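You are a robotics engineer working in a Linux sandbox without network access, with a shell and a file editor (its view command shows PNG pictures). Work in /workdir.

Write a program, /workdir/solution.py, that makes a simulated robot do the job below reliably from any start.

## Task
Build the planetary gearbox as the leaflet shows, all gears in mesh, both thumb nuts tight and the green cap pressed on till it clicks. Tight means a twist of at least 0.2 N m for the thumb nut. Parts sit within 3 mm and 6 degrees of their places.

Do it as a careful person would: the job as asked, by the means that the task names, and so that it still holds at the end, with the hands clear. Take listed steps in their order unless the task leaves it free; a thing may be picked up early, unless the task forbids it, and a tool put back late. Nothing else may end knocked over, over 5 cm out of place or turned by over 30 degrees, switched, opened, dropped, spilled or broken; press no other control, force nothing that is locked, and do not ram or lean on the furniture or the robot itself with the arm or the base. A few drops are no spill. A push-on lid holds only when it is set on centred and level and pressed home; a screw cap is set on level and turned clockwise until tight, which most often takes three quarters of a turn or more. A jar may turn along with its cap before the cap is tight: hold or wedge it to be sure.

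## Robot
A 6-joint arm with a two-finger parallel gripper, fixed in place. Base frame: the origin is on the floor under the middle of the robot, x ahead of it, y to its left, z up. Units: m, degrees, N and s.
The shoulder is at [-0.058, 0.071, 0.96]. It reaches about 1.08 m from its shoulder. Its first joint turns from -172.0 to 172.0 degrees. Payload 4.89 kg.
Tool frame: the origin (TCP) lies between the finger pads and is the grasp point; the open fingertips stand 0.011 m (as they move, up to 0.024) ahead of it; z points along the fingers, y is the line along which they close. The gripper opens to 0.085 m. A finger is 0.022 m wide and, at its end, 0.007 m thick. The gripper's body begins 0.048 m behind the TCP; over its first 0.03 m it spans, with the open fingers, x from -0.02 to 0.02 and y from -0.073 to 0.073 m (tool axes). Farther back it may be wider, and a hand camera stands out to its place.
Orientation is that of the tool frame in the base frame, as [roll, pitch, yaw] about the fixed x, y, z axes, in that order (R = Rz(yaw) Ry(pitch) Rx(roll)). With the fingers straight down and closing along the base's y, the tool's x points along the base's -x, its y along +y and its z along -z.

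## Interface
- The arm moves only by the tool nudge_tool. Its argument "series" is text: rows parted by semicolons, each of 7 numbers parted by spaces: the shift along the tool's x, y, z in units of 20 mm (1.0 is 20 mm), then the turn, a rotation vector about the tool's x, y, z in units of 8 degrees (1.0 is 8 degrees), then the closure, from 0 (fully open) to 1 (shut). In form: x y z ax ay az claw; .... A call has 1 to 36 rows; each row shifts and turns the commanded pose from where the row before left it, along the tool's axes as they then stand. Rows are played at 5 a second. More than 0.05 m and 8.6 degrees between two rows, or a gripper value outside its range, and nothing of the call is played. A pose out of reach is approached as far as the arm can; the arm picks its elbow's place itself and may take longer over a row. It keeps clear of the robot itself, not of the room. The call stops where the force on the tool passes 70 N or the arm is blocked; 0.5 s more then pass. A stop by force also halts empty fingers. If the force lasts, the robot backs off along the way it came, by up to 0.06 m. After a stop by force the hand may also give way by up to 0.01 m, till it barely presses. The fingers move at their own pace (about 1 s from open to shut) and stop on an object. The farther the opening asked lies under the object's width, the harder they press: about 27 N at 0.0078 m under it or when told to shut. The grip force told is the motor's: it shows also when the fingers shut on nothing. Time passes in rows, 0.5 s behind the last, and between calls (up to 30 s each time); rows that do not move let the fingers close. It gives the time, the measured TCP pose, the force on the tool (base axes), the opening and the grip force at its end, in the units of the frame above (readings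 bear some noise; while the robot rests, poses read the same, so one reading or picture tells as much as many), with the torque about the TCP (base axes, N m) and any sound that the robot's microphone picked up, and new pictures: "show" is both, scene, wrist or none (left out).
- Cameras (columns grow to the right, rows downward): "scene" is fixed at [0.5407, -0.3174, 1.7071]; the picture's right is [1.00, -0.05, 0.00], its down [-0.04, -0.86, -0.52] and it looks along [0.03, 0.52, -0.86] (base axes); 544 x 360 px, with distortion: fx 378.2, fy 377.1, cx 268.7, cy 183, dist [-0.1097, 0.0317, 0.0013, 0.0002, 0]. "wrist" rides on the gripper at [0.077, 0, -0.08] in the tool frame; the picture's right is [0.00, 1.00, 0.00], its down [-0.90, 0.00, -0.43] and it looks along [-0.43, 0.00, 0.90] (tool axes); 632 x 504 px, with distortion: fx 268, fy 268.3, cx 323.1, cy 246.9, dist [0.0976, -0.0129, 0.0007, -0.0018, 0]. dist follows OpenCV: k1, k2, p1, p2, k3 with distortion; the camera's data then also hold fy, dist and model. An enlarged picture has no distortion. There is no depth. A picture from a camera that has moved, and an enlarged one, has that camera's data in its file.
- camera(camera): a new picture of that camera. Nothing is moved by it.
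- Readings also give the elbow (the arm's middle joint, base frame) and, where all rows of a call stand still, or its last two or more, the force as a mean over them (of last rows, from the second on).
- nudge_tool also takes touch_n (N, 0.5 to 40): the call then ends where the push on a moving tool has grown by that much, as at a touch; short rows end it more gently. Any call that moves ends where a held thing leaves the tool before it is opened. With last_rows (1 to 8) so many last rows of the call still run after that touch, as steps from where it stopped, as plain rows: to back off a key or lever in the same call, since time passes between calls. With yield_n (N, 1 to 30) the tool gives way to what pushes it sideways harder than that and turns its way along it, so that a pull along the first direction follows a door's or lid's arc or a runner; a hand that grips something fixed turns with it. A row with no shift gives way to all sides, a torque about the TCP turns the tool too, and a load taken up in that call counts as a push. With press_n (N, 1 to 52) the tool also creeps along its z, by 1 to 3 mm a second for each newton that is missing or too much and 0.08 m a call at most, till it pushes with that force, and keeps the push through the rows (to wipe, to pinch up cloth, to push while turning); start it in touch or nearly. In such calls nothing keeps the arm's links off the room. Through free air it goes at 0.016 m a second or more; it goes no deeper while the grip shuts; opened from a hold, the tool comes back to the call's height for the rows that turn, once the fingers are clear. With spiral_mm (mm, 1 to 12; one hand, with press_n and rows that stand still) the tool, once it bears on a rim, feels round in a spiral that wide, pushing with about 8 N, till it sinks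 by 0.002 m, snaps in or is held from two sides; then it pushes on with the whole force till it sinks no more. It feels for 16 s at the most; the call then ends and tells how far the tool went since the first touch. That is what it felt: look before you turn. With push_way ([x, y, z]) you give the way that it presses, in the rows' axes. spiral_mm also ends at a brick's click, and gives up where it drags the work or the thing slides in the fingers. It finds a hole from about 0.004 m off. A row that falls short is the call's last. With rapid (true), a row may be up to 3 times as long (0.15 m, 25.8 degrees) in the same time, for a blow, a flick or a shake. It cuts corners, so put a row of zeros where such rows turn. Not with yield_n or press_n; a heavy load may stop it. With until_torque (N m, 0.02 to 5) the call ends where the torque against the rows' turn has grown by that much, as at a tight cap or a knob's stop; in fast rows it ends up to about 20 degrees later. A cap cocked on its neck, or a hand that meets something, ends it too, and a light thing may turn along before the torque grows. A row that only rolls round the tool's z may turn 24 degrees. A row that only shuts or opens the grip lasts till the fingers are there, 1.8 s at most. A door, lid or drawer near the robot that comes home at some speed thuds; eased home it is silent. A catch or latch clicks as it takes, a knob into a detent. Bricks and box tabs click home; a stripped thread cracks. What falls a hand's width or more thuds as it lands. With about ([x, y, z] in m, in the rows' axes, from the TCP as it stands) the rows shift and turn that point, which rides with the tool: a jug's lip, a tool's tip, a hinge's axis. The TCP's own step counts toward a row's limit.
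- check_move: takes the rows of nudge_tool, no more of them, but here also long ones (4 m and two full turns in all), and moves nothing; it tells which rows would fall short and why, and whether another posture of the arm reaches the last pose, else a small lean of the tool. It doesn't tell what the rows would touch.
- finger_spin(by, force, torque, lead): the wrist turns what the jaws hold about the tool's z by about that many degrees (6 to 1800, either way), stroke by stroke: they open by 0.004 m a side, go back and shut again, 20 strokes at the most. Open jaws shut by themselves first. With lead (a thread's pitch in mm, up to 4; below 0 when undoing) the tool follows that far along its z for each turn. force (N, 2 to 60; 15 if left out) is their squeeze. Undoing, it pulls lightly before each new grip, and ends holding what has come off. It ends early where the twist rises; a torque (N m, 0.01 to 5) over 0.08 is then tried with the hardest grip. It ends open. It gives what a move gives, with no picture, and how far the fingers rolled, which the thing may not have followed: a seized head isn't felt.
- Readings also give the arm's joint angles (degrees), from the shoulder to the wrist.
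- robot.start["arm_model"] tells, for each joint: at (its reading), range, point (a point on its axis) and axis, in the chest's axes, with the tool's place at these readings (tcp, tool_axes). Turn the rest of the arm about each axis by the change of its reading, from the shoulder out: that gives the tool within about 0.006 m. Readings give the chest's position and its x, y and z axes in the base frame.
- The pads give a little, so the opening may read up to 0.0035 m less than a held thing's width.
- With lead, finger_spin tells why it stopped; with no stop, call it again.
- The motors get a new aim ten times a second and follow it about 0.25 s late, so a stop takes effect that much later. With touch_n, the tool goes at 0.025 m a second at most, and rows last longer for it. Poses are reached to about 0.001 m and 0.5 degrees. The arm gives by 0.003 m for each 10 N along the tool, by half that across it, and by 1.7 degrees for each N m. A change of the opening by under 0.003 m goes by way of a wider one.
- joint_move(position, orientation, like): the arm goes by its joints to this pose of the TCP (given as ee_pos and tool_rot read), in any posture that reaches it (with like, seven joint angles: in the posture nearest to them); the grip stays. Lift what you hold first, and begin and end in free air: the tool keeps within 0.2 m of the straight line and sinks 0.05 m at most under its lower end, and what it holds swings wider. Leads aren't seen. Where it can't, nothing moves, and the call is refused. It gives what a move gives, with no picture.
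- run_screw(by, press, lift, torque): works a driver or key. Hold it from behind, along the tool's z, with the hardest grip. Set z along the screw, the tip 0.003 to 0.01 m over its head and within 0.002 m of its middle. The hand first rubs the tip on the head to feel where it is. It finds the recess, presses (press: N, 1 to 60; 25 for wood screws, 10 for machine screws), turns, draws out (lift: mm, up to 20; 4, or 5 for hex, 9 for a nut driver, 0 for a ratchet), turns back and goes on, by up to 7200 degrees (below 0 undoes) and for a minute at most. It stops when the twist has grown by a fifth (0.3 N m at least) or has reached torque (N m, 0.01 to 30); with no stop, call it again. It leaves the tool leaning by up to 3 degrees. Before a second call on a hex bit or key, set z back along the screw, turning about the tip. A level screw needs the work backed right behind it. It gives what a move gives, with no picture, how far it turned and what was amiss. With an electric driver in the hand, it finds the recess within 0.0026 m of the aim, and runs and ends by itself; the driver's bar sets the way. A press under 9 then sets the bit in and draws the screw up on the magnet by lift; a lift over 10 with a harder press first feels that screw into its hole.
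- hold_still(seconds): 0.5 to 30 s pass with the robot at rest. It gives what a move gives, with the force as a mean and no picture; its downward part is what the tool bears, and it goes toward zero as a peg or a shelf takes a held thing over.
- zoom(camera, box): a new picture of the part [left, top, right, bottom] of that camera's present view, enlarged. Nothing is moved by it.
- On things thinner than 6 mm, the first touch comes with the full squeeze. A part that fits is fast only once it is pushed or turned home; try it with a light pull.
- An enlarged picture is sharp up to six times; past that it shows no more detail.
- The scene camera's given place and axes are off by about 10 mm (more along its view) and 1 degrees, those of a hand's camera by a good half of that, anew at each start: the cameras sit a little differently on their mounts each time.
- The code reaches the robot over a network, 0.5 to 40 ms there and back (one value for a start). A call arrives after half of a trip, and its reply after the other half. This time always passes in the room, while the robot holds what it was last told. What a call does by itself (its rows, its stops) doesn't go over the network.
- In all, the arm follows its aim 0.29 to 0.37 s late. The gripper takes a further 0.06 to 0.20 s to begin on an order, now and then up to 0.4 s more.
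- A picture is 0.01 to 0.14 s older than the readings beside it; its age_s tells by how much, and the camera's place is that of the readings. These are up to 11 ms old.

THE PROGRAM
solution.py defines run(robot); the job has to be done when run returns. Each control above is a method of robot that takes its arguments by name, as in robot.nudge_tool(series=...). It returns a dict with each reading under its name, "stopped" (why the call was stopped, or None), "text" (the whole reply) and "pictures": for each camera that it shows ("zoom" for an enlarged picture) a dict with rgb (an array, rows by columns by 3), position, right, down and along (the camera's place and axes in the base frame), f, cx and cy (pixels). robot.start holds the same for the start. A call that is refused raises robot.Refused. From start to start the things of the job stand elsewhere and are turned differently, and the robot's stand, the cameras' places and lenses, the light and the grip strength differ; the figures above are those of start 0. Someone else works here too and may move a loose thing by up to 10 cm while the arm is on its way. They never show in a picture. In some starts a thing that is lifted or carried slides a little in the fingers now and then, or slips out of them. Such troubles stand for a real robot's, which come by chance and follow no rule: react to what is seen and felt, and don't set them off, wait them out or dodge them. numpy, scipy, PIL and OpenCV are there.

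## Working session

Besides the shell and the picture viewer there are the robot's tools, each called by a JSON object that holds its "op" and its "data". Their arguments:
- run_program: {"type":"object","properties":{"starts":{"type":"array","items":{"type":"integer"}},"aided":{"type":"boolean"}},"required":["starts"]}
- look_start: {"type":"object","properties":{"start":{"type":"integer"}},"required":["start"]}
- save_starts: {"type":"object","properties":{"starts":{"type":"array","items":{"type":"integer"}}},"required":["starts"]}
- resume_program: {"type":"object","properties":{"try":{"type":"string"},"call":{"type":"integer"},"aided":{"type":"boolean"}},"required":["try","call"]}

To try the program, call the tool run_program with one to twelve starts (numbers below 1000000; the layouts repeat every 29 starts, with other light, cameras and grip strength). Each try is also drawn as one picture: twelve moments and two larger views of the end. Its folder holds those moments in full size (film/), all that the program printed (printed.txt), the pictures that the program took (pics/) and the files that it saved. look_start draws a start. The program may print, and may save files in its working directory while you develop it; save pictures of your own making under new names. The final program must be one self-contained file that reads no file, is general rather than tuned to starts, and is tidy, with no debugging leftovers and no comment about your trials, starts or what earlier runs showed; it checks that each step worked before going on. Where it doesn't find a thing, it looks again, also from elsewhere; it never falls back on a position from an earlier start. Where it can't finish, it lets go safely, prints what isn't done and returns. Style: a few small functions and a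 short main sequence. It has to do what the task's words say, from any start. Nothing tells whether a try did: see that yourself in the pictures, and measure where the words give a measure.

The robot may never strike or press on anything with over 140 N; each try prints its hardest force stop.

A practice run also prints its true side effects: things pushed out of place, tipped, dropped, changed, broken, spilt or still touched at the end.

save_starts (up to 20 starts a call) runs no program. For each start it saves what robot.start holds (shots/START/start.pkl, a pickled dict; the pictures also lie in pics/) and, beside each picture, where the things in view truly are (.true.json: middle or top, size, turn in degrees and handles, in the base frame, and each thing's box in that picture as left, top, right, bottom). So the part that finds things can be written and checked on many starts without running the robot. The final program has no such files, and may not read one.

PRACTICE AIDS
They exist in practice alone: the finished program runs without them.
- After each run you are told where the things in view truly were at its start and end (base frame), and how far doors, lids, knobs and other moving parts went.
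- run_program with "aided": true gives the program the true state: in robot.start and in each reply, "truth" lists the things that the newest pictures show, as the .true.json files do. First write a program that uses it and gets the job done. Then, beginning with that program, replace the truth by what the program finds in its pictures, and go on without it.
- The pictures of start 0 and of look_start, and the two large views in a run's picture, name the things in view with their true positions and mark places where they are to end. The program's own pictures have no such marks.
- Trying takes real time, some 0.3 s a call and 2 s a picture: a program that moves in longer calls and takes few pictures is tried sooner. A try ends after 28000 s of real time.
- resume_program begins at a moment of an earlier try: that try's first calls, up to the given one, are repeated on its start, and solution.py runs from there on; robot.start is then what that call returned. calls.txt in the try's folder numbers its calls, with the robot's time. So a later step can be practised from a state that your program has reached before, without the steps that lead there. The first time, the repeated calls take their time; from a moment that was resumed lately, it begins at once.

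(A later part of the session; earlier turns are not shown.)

{"op": "run_program", "data": {"starts": [100,101,102,103,104,105,106,107,108,109,110,111]}}

```text
start 100: the program ran to its end; ended at 956 s after 527 calls; force stops 0; side effects: none; picture: runs/047_start100/film.png
truly, at the start (base frame, m): gearbox base middle [0.628, 0.194, 0.785], turned -48.0 degrees; planet carrier middle [0.417, 0.527, 0.758], turned 71.0 degrees; short spacer middle [0.492, 0.021, 0.745], turned 32.0 degrees; ring gear middle [0.503, 0.407, 0.749], turned -45.0 degrees; planet gear middle [0.55, 0.544, 0.75], turned 165.0 degrees; planet gear middle [0.478, 0.109, 0.75], turned -101.0 degrees; planet gear middle [0.366, 0.271, 0.754], turned 16.0 degrees; sun gear middle [0.236, 0.437, 0.754], turned 120.0 degrees; planet carrier middle [0.737, -0.084, 0.758], turned 1.0 degrees; long spacer middle [0.753, 0.305, 0.749], turned -98.0 degrees; long spacer middle [0.551, -0.003, 0.749], turned -41.0 degrees; ring gear middle [0.817, 0.093, 0.749], turned -45.0 degrees; planet gear middle [0.582, 0.065, 0.75], turned 62.0 degrees; planet gear middle [0.948, 0.178, 0.75], turned 129.0 degrees; planet gear middle [0.643, -0.124, 0.75], turned 37.0 degrees; sun gear middle [0.975, 0.011, 0.758], turned -7.0 degrees
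truly, at the end (base frame, m): gearbox base middle [0.628, 0.194, 0.785], turned -48.0 degrees; planet carrier middle [0.62, 0.196, 0.798], turned 74.0 degrees; ring gear middle [0.628, 0.194, 0.797], turned 132.0 degrees; planet gear middle [0.649, 0.214, 0.802], turned 147.0 degrees; planet gear middle [0.634, 0.165, 0.773], turned -153.0 degrees; planet gear middle [0.65, 0.214, 0.773], turned 28.0 degrees; sun gear middle [0.628, 0.194, 0.806], turned 74.0 degrees; planet carrier middle [0.62, 0.196, 0.769], turned 72.0 degrees; long spacer middle [0.675, 0.142, 0.783], turned -101.0 degrees; long spacer middle [0.58, 0.245, 0.783], turned -33.0 degrees; ring gear middle [0.628, 0.194, 0.768], turned -48.0 degrees; planet gear middle [0.599, 0.203, 0.773], turned 58.0 degrees; planet gear middle [0.634, 0.165, 0.802], turned 146.0 degrees; planet gear middle [0.599, 0.202, 0.802], turned 56.0 degrees; sun gear middle [0.627, 0.194, 0.777], turned 14.0 degrees; hand crank middle [0.63, 0.191, 0.828], turned -46.0 degrees
The gearbox is built.

start 101: the program ran to its end; ended at 1117 s after 584 calls; force stops 0; side effects: none; picture: runs/047_start101/film.png
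truly, at the start (base frame, m): gearbox base middle [0.733, -0.289, 0.785], turned -146.0 degrees; planet carrier middle [1.033, -0.075, 0.758], turned -97.0 degrees; short spacer middle [0.564, -0.194, 0.745], turned 162.0 degrees; short spacer middle [0.773, -0.033, 0.749], turned 138.0 degrees; ring gear middle [0.902, -0.149, 0.749], turned -135.0 degrees; planet gear middle [0.865, 0.018, 0.754], turned -134.0 degrees; planet gear middle [0.682, -0.174, 0.75], turned 96.0 degrees; planet gear middle [0.733, -0.062, 0.754], turned -45.0 degrees; sun gear middle [0.708, 0.046, 0.754], turned -47.0 degrees; planet carrier middle [0.43, -0.338, 0.758], turned -14.0 degrees; long spacer middle [0.346, -0.381, 0.753], turned -133.0 degrees; long spacer middle [0.44, -0.465, 0.753], turned 131.0 degrees; ring gear middle [0.586, -0.468, 0.749], turned -135.0 degrees; planet gear middle [0.534, -0.146, 0.75], turned 130.0 degrees; planet gear middle [0.357, -0.463, 0.754], turned -25.0 degrees; planet gear middle [0.524, -0.395, 0.754], turned -180.0 degrees
truly, at the end (base frame, m): gearbox base middle [0.732, -0.288, 0.785], turned -146.0 degrees; planet carrier middle [0.724, -0.288, 0.798], turned 93.0 degrees; ring gear middle [0.732, -0.288, 0.768], turned -146.0 degrees; planet gear middle [0.748, -0.313, 0.802], turned -160.0 degrees; planet gear middle [0.745, -0.261, 0.773], turned 21.0 degrees; planet gear middle [0.702, -0.29, 0.773], turned -40.0 degrees; sun gear middle [0.732, -0.288, 0.777], turned -27.0 degrees; planet carrier middle [0.736, -0.294, 0.769], turned -147.0 degrees; long spacer middle [0.79, -0.248, 0.783], turned -118.0 degrees; long spacer middle [0.674, -0.328, 0.783], turned 150.0 degrees; ring gear middle [0.732, -0.288, 0.797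], turned -146.0 degrees; planet gear middle [0.702, -0.29, 0.802], turned 140.0 degrees; planet gear middle [0.745, -0.261, 0.802], turned -40.0 degrees; planet gear middle [0.748, -0.313, 0.773], turned -159.0 degrees; sun gear middle [0.732, -0.288, 0.806], turned -87.0 degrees; hand crank middle [0.729, -0.29, 0.828], turned -147.0 degrees
Trying again: the short spacer is no longer where it was
Trying again: stopped in row 9: the held thing left the tool; the commanded pose is now the measured one
Trying again: the carrier has to be taken hold of anew
The gearbox is built.

start 102: the program ran to its end; ended at 1277 s after 701 calls; force stops 0; side effects: none; picture: runs/047_start102/film.png
truly, at the start (base frame, m): gearbox base middle [0.645, 0.241, 0.785], turned -47.0 degrees; planet carrier middle [0.427, 0.521, 0.758], turned -123.0 degrees; short spacer middle [0.484, 0.145, 0.745], turned -129.0 degrees; short spacer middle [0.612, 0.082, 0.745], turned 69.0 degrees; ring gear middle [0.529, 0.44, 0.749], turned -42.0 degrees; planet gear middle [0.311, 0.378, 0.754], turned -168.0 degrees; planet gear middle [0.753, 0.322, 0.75], turned 117.0 degrees; planet gear middle [0.542, 0.175, 0.75], turned -15.0 degrees; sun gear middle [0.608, 0.629, 0.754], turned 114.0 degrees; planet carrier middle [0.956, 0.041, 0.758], turned -155.0 degrees; long spacer middle [0.556, 0.089, 0.749], turned 171.0 degrees; long spacer middle [0.781, -0.035, 0.753], turned -2.0 degrees; ring gear middle [0.841, 0.121, 0.749], turned -47.0 degrees; planet gear middle [0.918, -0.038, 0.754], turned 76.0 degrees; planet gear middle [1.089, 0.139, 0.75], turned -75.0 degrees; planet gear middle [0.829, 0.0, 0.754], turned -47.0 degrees
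truly, at the end (base frame, m): gearbox base middle [0.645, 0.241, 0.785], turned -47.0 degrees; planet carrier middle [0.651, 0.246, 0.769], turned -47.0 degrees; ring gear middle [0.645, 0.241, 0.797], turned -46.0 degrees; planet gear middle [0.652, 0.212, 0.802], turned 118.0 degrees; planet gear middle [0.667, 0.261, 0.773], turned 149.0 degrees; planet gear middle [0.652, 0.212, 0.773], turned -91.0 degrees; sun gear middle [0.645, 0.241, 0.777], turned 73.0 degrees; planet carrier middle [0.651, 0.246, 0.798], turned -46.0 degrees; long spacer middle [0.693, 0.19, 0.783], turned -166.0 degrees; ring gear middle [0.645, 0.241, 0.768], turned -47.0 degrees; planet gear middle [0.667, 0.261, 0.802], turned 88.0 degrees; planet gear middle [0.617, 0.249, 0.802], turned 120.0 degrees; planet gear middle [0.616, 0.25, 0.773], turned -30.0 degrees; sun gear middle [0.645, 0.241, 0.806], turned -46.0 degrees; hand crank middle [0.648, 0.239, 0.828], turned -46.0 degrees; thumb nut middle [0.597, 0.292, 0.81], turned 175.0 degrees
Trying again: the planet has to be taken hold of anew
Trying again: stopped in row 7: the held thing left the tool; the commanded pose is now the measured one
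Trying again: the planet has to be taken hold of anew
Trying again: the planet has to be taken hold of anew
Trying again: stopped in row 9: the held thing left the tool; the commanded pose is now the measured one
Trying again: the planet has to be taken hold of anew
Trying again: the planet has to be taken hold of anew
Trying again: the sun has to be taken hold of anew
Trying again: stopped in row 8: the held thing left the tool; the commanded pose is now the measured one
Trying again: the sun has to be taken hold of anew
The gearbox is built.

start 103: the program ran to its end; ended at 1050 s after 560 calls; force stops 0; side effects: none; picture: runs/047_start103/film.png
truly, at the start (base frame, m): gearbox base middle [0.624, 0.397, 0.785], turned 48.0 degrees; planet carrier middle [0.353, 0.674, 0.758], turned -160.0 degrees; short spacer middle [0.337, 0.454, 0.749], turned -59.0 degrees; short spacer middle [0.437, 0.24, 0.745], turned -127.0 degrees; ring gear middle [0.467, 0.583, 0.749], turned -45.0 degrees; planet gear middle [0.527, 0.45, 0.75], turned -18.0 degrees; planet gear middle [0.29, 0.378, 0.75], turned 70.0 degrees; planet gear middle [0.293, 0.491, 0.754], turned -152.0 degrees; sun gear middle [0.48, 0.732, 0.754], turned 88.0 degrees; planet carrier middle [0.906, 0.069, 0.754], turned 133.0 degrees; long spacer middle [0.455, 0.276, 0.749], turned -30.0 degrees; long spacer middle [0.81, 0.048, 0.753], turned 148.0 degrees; ring gear middle [0.81, 0.233, 0.749], turned 112.0 degrees; planet gear middle [0.579, 0.496, 0.75], turned -151.0 degrees; planet gear middle [0.566, 0.105, 0.75], turned -9.0 degrees; planet gear middle [0.848, -0.023, 0.75], turned -138.0 degrees
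truly, at the end (base frame, m): gearbox base middle [0.624, 0.396, 0.785], turned 48.0 degrees; planet carrier middle [0.629, 0.391, 0.769], turned -133.0 degrees; ring gear middle [0.624, 0.396, 0.768], turned -132.0 degrees; planet gear middle [0.646, 0.376, 0.773], turned -56.0 degrees; planet gear middle [0.595, 0.388, 0.802], turned 62.0 degrees; planet gear middle [0.646, 0.376, 0.802], turned 153.0 degrees; sun gear middle [0.624, 0.396, 0.777], turned 47.0 degrees; planet carrier middle [0.629, 0.392, 0.798], turned -133.0 degrees; long spacer middle [0.576, 0.345, 0.783], turned -22.0 degrees; long spacer middle [0.671, 0.448, 0.783], turned -146.0 degrees; ring gear middle [0.624, 0.397, 0.797], turned -132.0 degrees; planet gear middle [0.595, 0.387, 0.773], turned -148.0 degrees; planet gear middle [0.63, 0.425, 0.773], turned 63.0 degrees; planet gear middle [0.63, 0.426, 0.802], turned -87.0 degrees; sun gear middle [0.624, 0.396, 0.806], turned -72.0 degrees; hand crank middle [0.622, 0.393, 0.828], turned -133.0 degrees
The gearbox is built.

start 104: the program ran to its end; ended at 1020 s after 528 calls; force stops 0; side effects: none; picture: runs/047_start104/film.png
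truly, at the start (base frame, m): gearbox base middle [0.55, 0.259, 0.785], turned 26.0 degrees; planet carrier middle [0.306, 0.553, 0.758], turned -45.0 degrees; short spacer middle [0.505, 0.098, 0.745], turned 161.0 degrees; short spacer middle [0.362, 0.097, 0.745], turned -70.0 degrees; ring gear middle [0.369, 0.438, 0.749], turned -149.0 degrees; planet gear middle [0.397, 0.185, 0.75], turned -14.0 degrees; planet gear middle [0.335, 0.147, 0.75], turned -150.0 degrees; planet gear middle [0.285, 0.179, 0.75], turned -111.0 degrees; sun gear middle [0.205, 0.33, 0.758], turned 18.0 degrees; planet carrier middle [0.822, 0.037, 0.758], turned -45.0 degrees; long spacer middle [0.654, 0.021, 0.753], turned 92.0 degrees; long spacer middle [0.485, -0.025, 0.749], turned -143.0 degrees; ring gear middle [0.711, 0.128, 0.749], turned -45.0 degrees; planet gear middle [0.857, 0.192, 0.75], turned 86.0 degrees; planet gear middle [0.894, -0.072, 0.75], turned 131.0 degrees; planet gear middle [0.702, 0.007, 0.754], turned -45.0 degrees
truly, at the end (base frame, m): gearbox base middle [0.551, 0.259, 0.785], turned 25.0 degrees; planet carrier middle [0.556, 0.265, 0.798], turned -36.0 degrees; ring gear middle [0.552, 0.258, 0.797], turned -155.0 degrees; planet gear middle [0.521, 0.261, 0.773], turned -18.0 degrees; planet gear middle [0.563, 0.231, 0.773], turned 160.0 degrees; planet gear middle [0.568, 0.283, 0.773], turned -80.0 degrees; sun gear middle [0.551, 0.259, 0.777], turned -35.0 degrees; planet carrier middle [0.555, 0.265, 0.769], turned -36.0 degrees; long spacer middle [0.488, 0.229, 0.783], turned 126.0 degrees; long spacer middle [0.615, 0.288, 0.783], turned -152.0 degrees; ring gear middle [0.551, 0.258, 0.768], turned 25.0 degrees; planet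 gear middle [0.564, 0.231, 0.802], turned 41.0 degrees; planet gear middle [0.569, 0.283, 0.802], turned 160.0 degrees; planet gear middle [0.522, 0.262, 0.802], turned -19.0 degrees; sun gear middle [0.551, 0.259, 0.806], turned 143.0 degrees; hand crank middle [0.547, 0.258, 0.828], turned -157.0 degrees
The gearbox is built.

start 105: the program ran to its end; ended at 1019 s after 525 calls; force stops 0; side effects: none; picture: runs/047_start105/film.png
truly, at the start (base frame, m): gearbox base middle [0.585, 0.175, 0.785], turned -45.0 degrees; planet carrier middle [0.377, 0.493, 0.758], turned -45.0 degrees; short spacer middle [0.484, 0.0, 0.745], turned -175.0 degrees; short spacer middle [0.675, 0.311, 0.745], turned 78.0 degrees; ring gear middle [0.469, 0.382, 0.749], turned -45.0 degrees; planet gear middle [0.333, 0.236, 0.754], turned -29.0 degrees; planet gear middle [0.466, 0.151, 0.75], turned -107.0 degrees; planet gear middle [0.184, 0.277, 0.75], turned 149.0 degrees; sun gear middle [0.278, 0.429, 0.758], turned -73.0 degrees; planet carrier middle [0.89, -0.062, 0.758], turned -57.0 degrees; long spacer middle [0.518, -0.042, 0.749], turned 144.0 degrees; long spacer middle [0.877, -0.218, 0.749], turned 179.0 degrees; ring gear middle [0.8, 0.05, 0.749], turned -57.0 degrees; planet gear middle [0.661, -0.134, 0.754], turned -7.0 degrees; planet gear middle [0.921, 0.086, 0.75], turned 3.0 degrees; planet gear middle [0.534, 0.034, 0.75], turned -141.0 degrees
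truly, at the end (base frame, m): gearbox base middle [0.586, 0.176, 0.785], turned -45.0 degrees; planet carrier middle [0.591, 0.181, 0.769], turned -44.0 degrees; ring gear middle [0.586, 0.175, 0.768], turned -45.0 degrees; planet gear middle [0.607, 0.197, 0.773], turned -1.0 degrees; planet gear middle [0.557, 0.183, 0.773], turned -121.0 degrees; planet gear middle [0.608, 0.197, 0.802], turned 121.0 degrees; sun gear middle [0.586, 0.176, 0.806], turned -107.0 degrees; planet carrier middle [0.592, 0.181, 0.798], turned -46.0 degrees; long spacer middle [0.636, 0.126, 0.783], turned -118.0 degrees; ring gear middle [0.586, 0.176, 0.797], turned -45.0 degrees; planet gear middle [0.557, 0.184, 0.802], turned 30.0 degrees; planet gear middle [0.593, 0.147, 0.802], turned -28.0 degrees; planet gear middle [0.594, 0.147, 0.773], turned 179.0 degrees; sun gear middle [0.586, 0.176, 0.777], turned -165.0 degrees; hand crank middle [0.589, 0.173, 0.828], turned -47.0 degrees; thumb nut middle [0.635, 0.126, 0.81], turned -94.0 degrees
The gearbox is built.

start 106: the program ran to its end; ended at 1027 s after 541 calls; force stops 0; side effects: none; picture: runs/047_start106/film.png
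truly, at the start (base frame, m): gearbox base middle [0.692, 0.219, 0.785], turned -42.0 degrees; planet carrier middle [0.487, 0.558, 0.758], turned 16.0 degrees; short spacer middle [0.409, 0.171, 0.745], turned -64.0 degrees; short spacer middle [0.388, 0.469, 0.749], turned -25.0 degrees; ring gear middle [0.563, 0.424, 0.749], turned -46.0 degrees; planet gear middle [0.463, 0.396, 0.754], turned 43.0 degrees; planet gear middle [0.729, 0.334, 0.75], turned 55.0 degrees; planet gear middle [0.311, 0.416, 0.754], turned 109.0 degrees; sun gear middle [0.36, 0.311, 0.758], turned -167.0 degrees; planet carrier middle [1.053, -0.091, 0.754], turned 3.0 degrees; long spacer middle [0.631, 0.019, 0.749], turned -8.0 degrees; long spacer middle [0.762, 0.027, 0.753], turned 22.0 degrees; ring gear middle [0.887, 0.093, 0.749], turned -45.0 degrees; planet gear middle [0.669, 0.095, 0.75], turned 53.0 degrees; planet gear middle [0.618, 0.143, 0.75], turned 54.0 degrees; planet gear middle [0.605, 0.073, 0.75], turned 7.0 degrees
truly, at the end (base frame, m): gearbox base middle [0.692, 0.218, 0.785], turned -43.0 degrees; planet carrier middle [0.697, 0.223, 0.769], turned -43.0 degrees; ring gear middle [0.692, 0.218, 0.797], turned -43.0 degrees; planet gear middle [0.7, 0.189, 0.802], turned -26.0 degrees; planet gear middle [0.663, 0.224, 0.773], turned 32.0 degrees; planet gear middle [0.712, 0.239, 0.802], turned 62.0 degrees; sun gear middle [0.692, 0.218, 0.777], turned 137.0 degrees; planet carrier middle [0.684, 0.219, 0.798], turned 76.0 degrees; long spacer middle [0.64, 0.265, 0.783], turned 19.0 degrees; ring gear middle [0.692, 0.218, 0.768], turned -43.0 degrees; planet gear middle [0.701, 0.189, 0.773], turned 3.0 degrees; planet gear middle [0.712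, 0.24, 0.773], turned 93.0 degrees; planet gear middle [0.663, 0.225, 0.802], turned 33.0 degrees; sun gear middle [0.692, 0.218, 0.806], turned 137.0 degrees; hand crank middle [0.694, 0.216, 0.828], turned -44.0 degrees; thumb nut middle [0.743, 0.17, 0.81], turned 112.0 degrees
Trying again: the carrier has to be taken hold of anew
The gearbox is built.

start 107: the program ran to its end; ended at 1037 s after 541 calls; force stops 0; side effects: none; picture: runs/047_start107/film.png
truly, at the start (base frame, m): gearbox base middle [0.656, 0.266, 0.785], turned -39.0 degrees; planet carrier middle [0.387, 0.529, 0.758], turned 50.0 degrees; short spacer middle [0.779, 0.308, 0.745], turned -32.0 degrees; short spacer middle [0.399, 0.425, 0.749], turned -119.0 degrees; ring gear middle [0.512, 0.44, 0.749], turned -46.0 degrees; planet gear middle [0.573, 0.191, 0.75], turned 67.0 degrees; planet gear middle [0.486, 0.21, 0.75], turned -88.0 degrees; planet gear middle [0.381, 0.312, 0.754], turned -50.0 degrees; sun gear middle [0.459, 0.29, 0.758], turned 57.0 degrees; planet carrier middle [0.946, 0.046, 0.758], turned -39.0 degrees; long spacer middle [0.772, -0.091, 0.753], turned -99.0 degrees; long spacer middle [0.743, -0.055, 0.753], turned 102.0 degrees; ring gear middle [0.826, 0.125, 0.749], turned -39.0 degrees; planet gear middle [0.698, 0.043, 0.754], turned -117.0 degrees; planet gear middle [0.606, 0.049, 0.75], turned 77.0 degrees; planet gear middle [0.922, -0.174, 0.75], turned -111.0 degrees
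truly, at the end (base frame, m): gearbox base middle [0.656, 0.265, 0.785], turned -39.0 degrees; planet carrier middle [0.648, 0.267, 0.798], turned 81.0 degrees; ring gear middle [0.655, 0.266, 0.797], turned -39.0 degrees; planet gear middle [0.626, 0.271, 0.773], turned 67.0 degrees; planet gear middle [0.666, 0.237, 0.773], turned -173.0 degrees; planet gear middle [0.666, 0.238, 0.802], turned -114.0 degrees; sun gear middle [0.656, 0.266, 0.777], turned 20.0 degrees; planet carrier middle [0.661, 0.271, 0.769], turned -40.0 degrees; long spacer middle [0.601, 0.31, 0.783], turned -63.0 degrees; long spacer middle [0.71, 0.221, 0.783], turned 138.0 degrees; ring gear middle [0.656, 0.265, 0.768], turned -39.0 degrees; planet gear middle [0.626, 0.27, 0.802], turned -83.0 degrees; planet gear middle [0.675, 0.289, 0.773], turned 126.0 degrees; planet gear middle [0.674, 0.289, 0.802], turned -83.0 degrees; sun gear middle [0.655, 0.266, 0.806], turned -160.0 degrees; hand crank middle [0.658, 0.263, 0.828], turned -40.0 degrees
Trying again: the ring is no longer where it was
The gearbox is built.

start 108: the program ran to its end; ended at 1072 s after 557 calls; force stops 0; side effects: none; picture: runs/047_start108/film.png
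truly, at the start (base frame, m): gearbox base middle [0.69, 0.275, 0.785], turned -43.0 degrees; planet carrier middle [0.483, 0.589, 0.758], turned -45.0 degrees; short spacer middle [0.339, 0.533, 0.745], turned 76.0 degrees; short spacer middle [0.375, 0.395, 0.749], turned 48.0 degrees; ring gear middle [0.573, 0.477, 0.749], turned -45.0 degrees; planet gear middle [0.347, 0.32, 0.75], turned -117.0 degrees; planet gear middle [0.499, 0.191, 0.75], turned -57.0 degrees; planet gear middle [0.708, 0.411, 0.75], turned -147.0 degrees; sun gear middle [0.639, 0.686, 0.754], turned -15.0 degrees; planet carrier middle [1.067, -0.011, 0.754], turned 2.0 degrees; long spacer middle [0.821, 0.322, 0.749], turned -133.0 degrees; long spacer middle [0.579, 0.137, 0.749], turned -78.0 degrees; ring gear middle [0.901, 0.134, 0.749], turned -46.0 degrees; planet gear middle [0.836, -0.114, 0.754], turned 92.0 degrees; planet gear middle [0.813, -0.018, 0.754], turned 29.0 degrees; planet gear middle [0.827, 0.048, 0.754], turned -50.0 degrees
truly, at the end (base frame, m): gearbox base middle [0.691, 0.276, 0.785], turned -43.0 degrees; planet carrier middle [0.696, 0.281, 0.769], turned -44.0 degrees; ring gear middle [0.691, 0.276, 0.768], turned -43.0 degrees; planet gear middle [0.699, 0.246, 0.802], turned -176.0 degrees; planet gear middle [0.699, 0.247, 0.773], turned 34.0 degrees; planet gear middle [0.661, 0.282, 0.773], turned -178.0 degrees; sun gear middle [0.691, 0.276, 0.806], turned -46.0 degrees; planet carrier middle [0.693, 0.268, 0.798], turned -164.0 degrees; ring gear middle [0.691, 0.275, 0.797], turned -43.0 degrees; planet gear middle [0.711, 0.297, 0.802], turned 121.0 degrees; planet gear middle [0.662, 0.282, 0.802], turned 63.0 degrees; planet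 gear middle [0.711, 0.297, 0.773], turned -28.0 degrees; sun gear middle [0.691, 0.275, 0.777], turned -44.0 degrees; hand crank middle [0.694, 0.273, 0.828], turned -46.0 degrees; thumb nut middle [0.639, 0.323, 0.81], turned -142.0 degrees; thumb nut middle [0.742, 0.228, 0.81], turned 81.0 degrees
Trying again: the carrier has to be taken hold of anew
Trying again: the planet is no longer where it was
The gearbox is built.

start 109: the program ran to its end; ended at 1036 s after 540 calls; force stops 0; side effects: none; picture: runs/047_start109/film.png
truly, at the start (base frame, m): gearbox base middle [0.632, 0.2, 0.785], turned -44.0 degrees; planet carrier middle [0.422, 0.52, 0.758], turned -25.0 degrees; short spacer middle [0.744, 0.272, 0.745], turned -20.0 degrees; short spacer middle [0.533, 0.015, 0.745], turned 42.0 degrees; ring gear middle [0.501, 0.397, 0.749], turned -45.0 degrees; planet gear middle [0.353, 0.385, 0.754], turned 79.0 degrees; planet gear middle [0.29, 0.331, 0.754], turned 36.0 degrees; planet gear middle [0.313, 0.438, 0.754], turned 176.0 degrees; sun gear middle [0.404, 0.235, 0.758], turned -119.0 degrees; planet carrier middle [0.928, 0.002, 0.758], turned -45.0 degrees; long spacer middle [0.565, -0.032, 0.749], turned -26.0 degrees; long spacer middle [0.667, 0.306, 0.749], turned 128.0 degrees; ring gear middle [0.817, 0.093, 0.749], turned -45.0 degrees; planet gear middle [0.638, -0.041, 0.754], turned 179.0 degrees; planet gear middle [0.59, 0.05, 0.75], turned 16.0 degrees; planet gear middle [1.013, 0.027, 0.75], turned -101.0 degrees
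truly, at the end (base frame, m): gearbox base middle [0.631, 0.199, 0.785], turned -45.0 degrees; planet carrier middle [0.633, 0.192, 0.798], turned -166.0 degrees; ring gear middle [0.631, 0.199, 0.797], turned 135.0 degrees; planet gear middle [0.653, 0.22, 0.773], turned 61.0 degrees; planet gear middle [0.653, 0.22, 0.802], turned 0.0 degrees; planet gear middle [0.602, 0.207, 0.802], turned 149.0 degrees; sun gear middle [0.631, 0.2, 0.806], turned -165.0 degrees; planet carrier middle [0.637, 0.205, 0.769], turned -46.0 degrees; long spacer middle [0.582, 0.249, 0.783], turned -30.0 degrees; long spacer middle [0.68, 0.15, 0.783], turned 133.0 degrees; ring gear middle [0.632, 0.199, 0.768], turned -45.0 degrees; planet gear middle [0.639, 0.17, 0.773], turned 121.0 degrees; planet gear middle [0.602, 0.207, 0.773], turned 31.0 degrees; planet gear middle [0.639, 0.17, 0.802], turned -151.0 degrees; sun gear middle [0.631, 0.199, 0.777], turned 14.0 degrees; hand crank middle [0.634, 0.197, 0.828], turned -45.0 degrees
Trying again: the nut is no longer where it was
The gearbox is built.

start 110: the program ran to its end; ended at 1052 s after 530 calls; force stops 0; side effects: none; picture: runs/047_start110/film.png
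truly, at the start (base frame, m): gearbox base middle [0.572, 0.322, 0.785], turned -154.0 degrees; planet carrier middle [0.377, 0.624, 0.758], turned -45.0 degrees; short spacer middle [0.369, 0.42, 0.749], turned 118.0 degrees; short spacer middle [0.39, 0.197, 0.745], turned -7.0 degrees; ring gear middle [0.467, 0.513, 0.749], turned -45.0 degrees; planet gear middle [0.471, 0.699, 0.75], turned -18.0 degrees; planet gear middle [0.27, 0.617, 0.75], turned -120.0 degrees; planet gear middle [0.238, 0.503, 0.754], turned 82.0 degrees; sun gear middle [0.234, 0.354, 0.754], turned 129.0 degrees; planet carrier middle [0.999, 0.046, 0.754], turned -22.0 degrees; long spacer middle [0.607, 0.47, 0.749], turned -156.0 degrees; long spacer middle [0.778, -0.142, 0.749], turned 49.0 degrees; ring gear middle [0.781, 0.199, 0.749], turned -45.0 degrees; planet gear middle [0.58, 0.102, 0.754], turned 159.0 degrees; planet gear middle [0.509, 0.176, 0.75], turned -30.0 degrees; planet gear middle [0.656, 0.024, 0.754], turned 137.0 degrees
truly, at the end (base frame, m): gearbox base middle [0.572, 0.322, 0.785], turned -154.0 degrees; planet carrier middle [0.576, 0.328, 0.769], turned -34.0 degrees; ring gear middle [0.573, 0.322, 0.768], turned 26.0 degrees; planet gear middle [0.585, 0.295, 0.802], turned -108.0 degrees; planet gear middle [0.589, 0.347, 0.802], turned -166.0 degrees; planet gear middle [0.542, 0.324, 0.802], turned 42.0 degrees; sun gear middle [0.572, 0.322, 0.806], turned 86.0 degrees; planet carrier middle [0.576, 0.328, 0.798], turned -34.0 degrees; ring gear middle [0.572, 0.323, 0.797], turned 26.0 degrees; planet gear middle [0.585, 0.295, 0.773], turned 103.0 degrees; planet gear middle [0.542, 0.324, 0.773], turned -19.0 degrees; planet gear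 middle [0.589, 0.347, 0.773], turned -168.0 degrees; sun gear middle [0.572, 0.322, 0.777], turned 85.0 degrees; hand crank middle [0.569, 0.32, 0.828], turned -154.0 degrees; thumb nut middle [0.635, 0.353, 0.81], turned -37.0 degrees; thumb nut middle [0.51, 0.291, 0.81], turned 41.0 degrees
The gearbox is built.

start 111: the program ran to its end; ended at 1033 s after 549 calls; force stops 0; side effects: none; picture: runs/047_start111/film.png
truly, at the start (base frame, m): gearbox base middle [0.644, 0.171, 0.785], turned -47.0 degrees; planet carrier middle [0.401, 0.469, 0.758], turned -14.0 degrees; short spacer middle [0.413, 0.307, 0.749], turned 28.0 degrees; short spacer middle [0.778, 0.231, 0.745], turned 6.0 degrees; ring gear middle [0.509, 0.358, 0.749], turned -136.0 degrees; planet gear middle [0.507, 0.043, 0.75], turned 158.0 degrees; planet gear middle [0.558, 0.501, 0.75], turned 64.0 degrees; planet gear middle [0.322, 0.387, 0.754], turned 45.0 degrees; sun gear middle [0.5, 0.152, 0.754], turned -68.0 degrees; planet carrier middle [0.963, -0.033, 0.758], turned -45.0 degrees; long spacer middle [0.744, -0.061, 0.753], turned 134.0 degrees; long spacer middle [0.572, -0.002, 0.749], turned 17.0 degrees; ring gear middle [0.852, 0.057, 0.749], turned -45.0 degrees; planet gear middle [0.455, 0.099, 0.75], turned 64.0 degrees; planet gear middle [1.087, 0.024, 0.75], turned -41.0 degrees; planet gear middle [0.969, -0.166, 0.75], turned -65.0 degrees
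truly, at the end (base frame, m): gearbox base middle [0.643, 0.171, 0.785], turned -47.0 degrees; planet carrier middle [0.649, 0.176, 0.798], turned -47.0 degrees; ring gear middle [0.643, 0.171, 0.768], turned 133.0 degrees; planet gear middle [0.614, 0.179, 0.773], turned 148.0 degrees; planet gear middle [0.665, 0.191, 0.773], turned 57.0 degrees; planet gear middle [0.615, 0.179, 0.802], turned -1.0 degrees; sun gear middle [0.643, 0.171, 0.777], turned -107.0 degrees; planet carrier middle [0.648, 0.175, 0.769], turned -47.0 degrees; long spacer middle [0.691, 0.119, 0.783], turned 38.0 degrees; ring gear middle [0.643, 0.171, 0.797], turned -47.0 degrees; planet gear middle [0.65, 0.141, 0.773], turned -2.0 degrees; planet gear middle [0.65, 0.142, 0.802], turned -60.0 degrees; planet gear middle [0.665, 0.191, 0.802], turned -31.0 degrees; sun gear middle [0.643, 0.171, 0.806], turned 13.0 degrees; hand crank middle [0.646, 0.168, 0.828], turned -47.0 degrees; thumb nut middle [0.691, 0.12, 0.81], turned 70.0 degrees
Trying again: the planet has to be taken hold of anew
The gearbox is built.
```

```bash
cd /workdir && ls runs/047_start100 runs/047_start100/film && ls runs/047_start100/pics | tail -5 && tail -12 runs/047_start100/calls.txt | cut -c1-260; cat mont.py
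```

```text
runs/047_start100:
calls.txt
film
film.png
pics
printed.txt
solution.py

runs/047_start100/film:
00_0s.png
01_39s.png
02_71s.png
03_121s.png
04_178s.png
05_224s.png
06_313s.png
07_386s.png
08_541s.png
09_744s.png
10_826s.png
11_956s.png
563_zoom.png
564_zoom.json
564_zoom.png
577_zoom.json
577_zoom.png
516 939.5 s nudge_tool
517 940.6 s nudge_tool
518 941.8 s nudge_tool
519 943.4 s nudge_tool
520 945.0 s nudge_tool
521 947.1 s nudge_tool
522 949.2 s nudge_tool
523 950.1 s joint_move
524 951.7 s nudge_tool
525 951.7 s zoom
526 954.2 s nudge_tool
527 956.4 s nudge_tool
import sys,cv2,numpy as np
out=sys.argv[1]; cols=int(sys.argv[2]); sc=float(sys.argv[3]); fs=sys.argv[4:]
ims=[cv2.imread(f) for f in fs]
ims=[cv2.resize(i,None,fx=sc,fy=sc,interpolation=cv2.INTER_CUBIC if sc>1 else cv2.INTER_AREA) for i in ims]
h=max(i.shape[0] for i in ims); w=max(i.shape[1] for i in ims)
rows=(len(ims)+cols-1)//cols
M=np.zeros((rows*h,cols*w,3),np.uint8)
for k,i in enumerate(ims):
    r,c=divmod(k,cols); M[r*h:r*h+i.shape[0],c*w:c*w+i.shape[1]]=i
cv2.imwrite(out,M)
```

View /workdir/runs/047_start102/film.png

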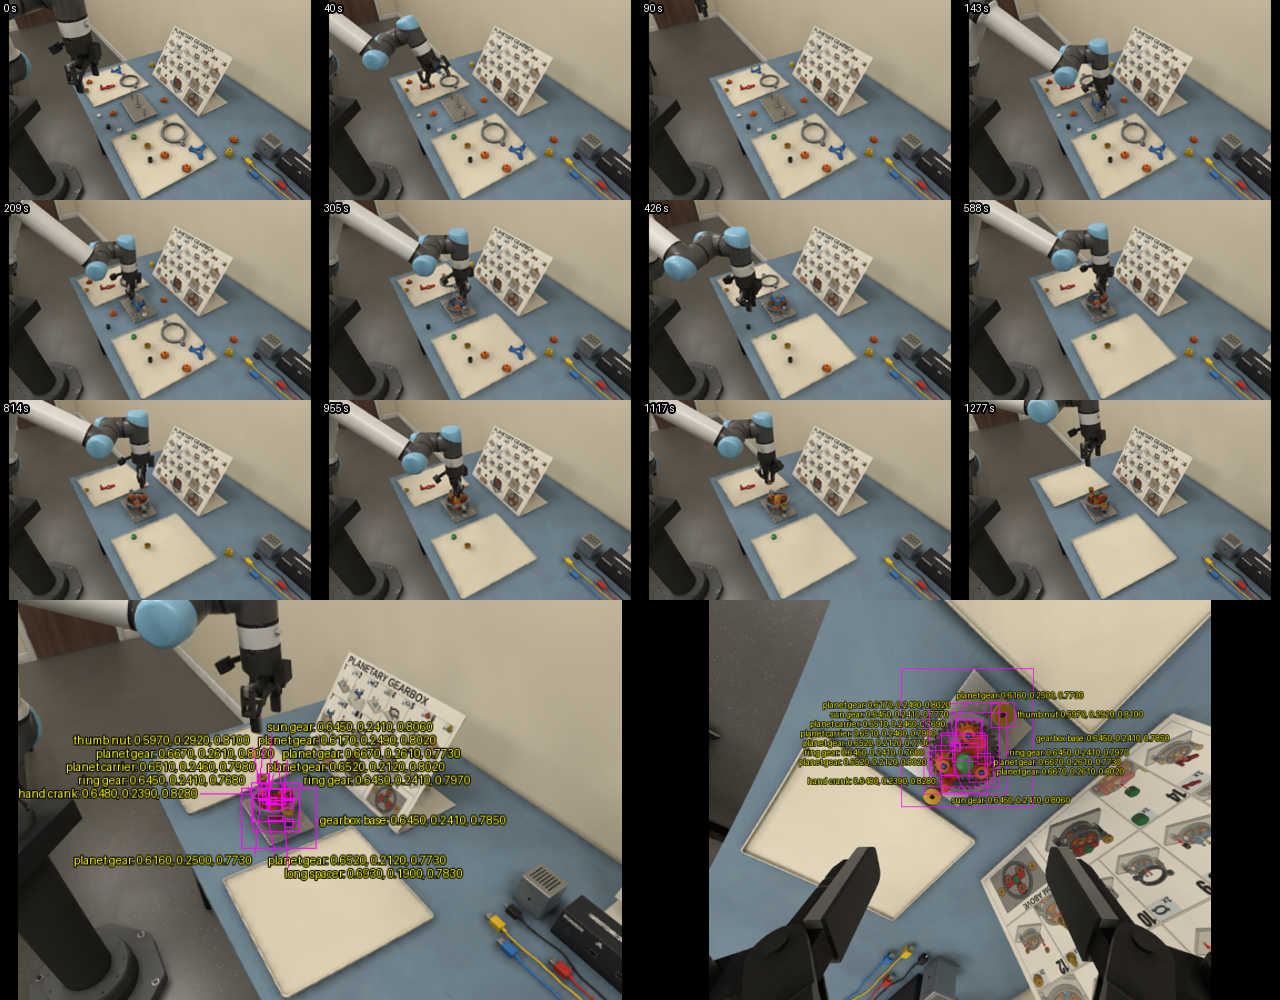

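```bash
cd /workdir && fs=""; gs=""; for s in $(seq 100 111); do fs="$fs $(ls runs/047_start$s/pics/*_zoom.png | sort -V | tail -1)"; gs="$gs $(ls runs/047_start$s/film/11_*.png)"; done; python3 mont.py v/fin_close.png 4 0.6 $fs; python3 mont.py v/fin_scene.png 4 0.8 $gs; python3 -c "
import cv2
for f in ('v/fin_close.png','v/fin_scene.png'): print(cv2.imread(f).shape)"; cmp solution.py runs/047_start100/solution.py && echo same; ls runs/047_start100/pics | tail -24
```

```text
(906, 1516, 3)
(960, 2048, 3)
same
534_zoom.json
534_zoom.png
536_zoom.json
536_zoom.png
541_zoom.json
541_zoom.png
542_zoom.json
542_zoom.png
550_zoom.json
550_zoom.png
552_zoom.json
552_zoom.png
553_zoom.json
553_zoom.png
556_zoom.json
556_zoom.png
558_zoom.json
558_zoom.png
563_zoom.json
563_zoom.png
564_zoom.json
564_zoom.png
577_zoom.json
577_zoom.png
```

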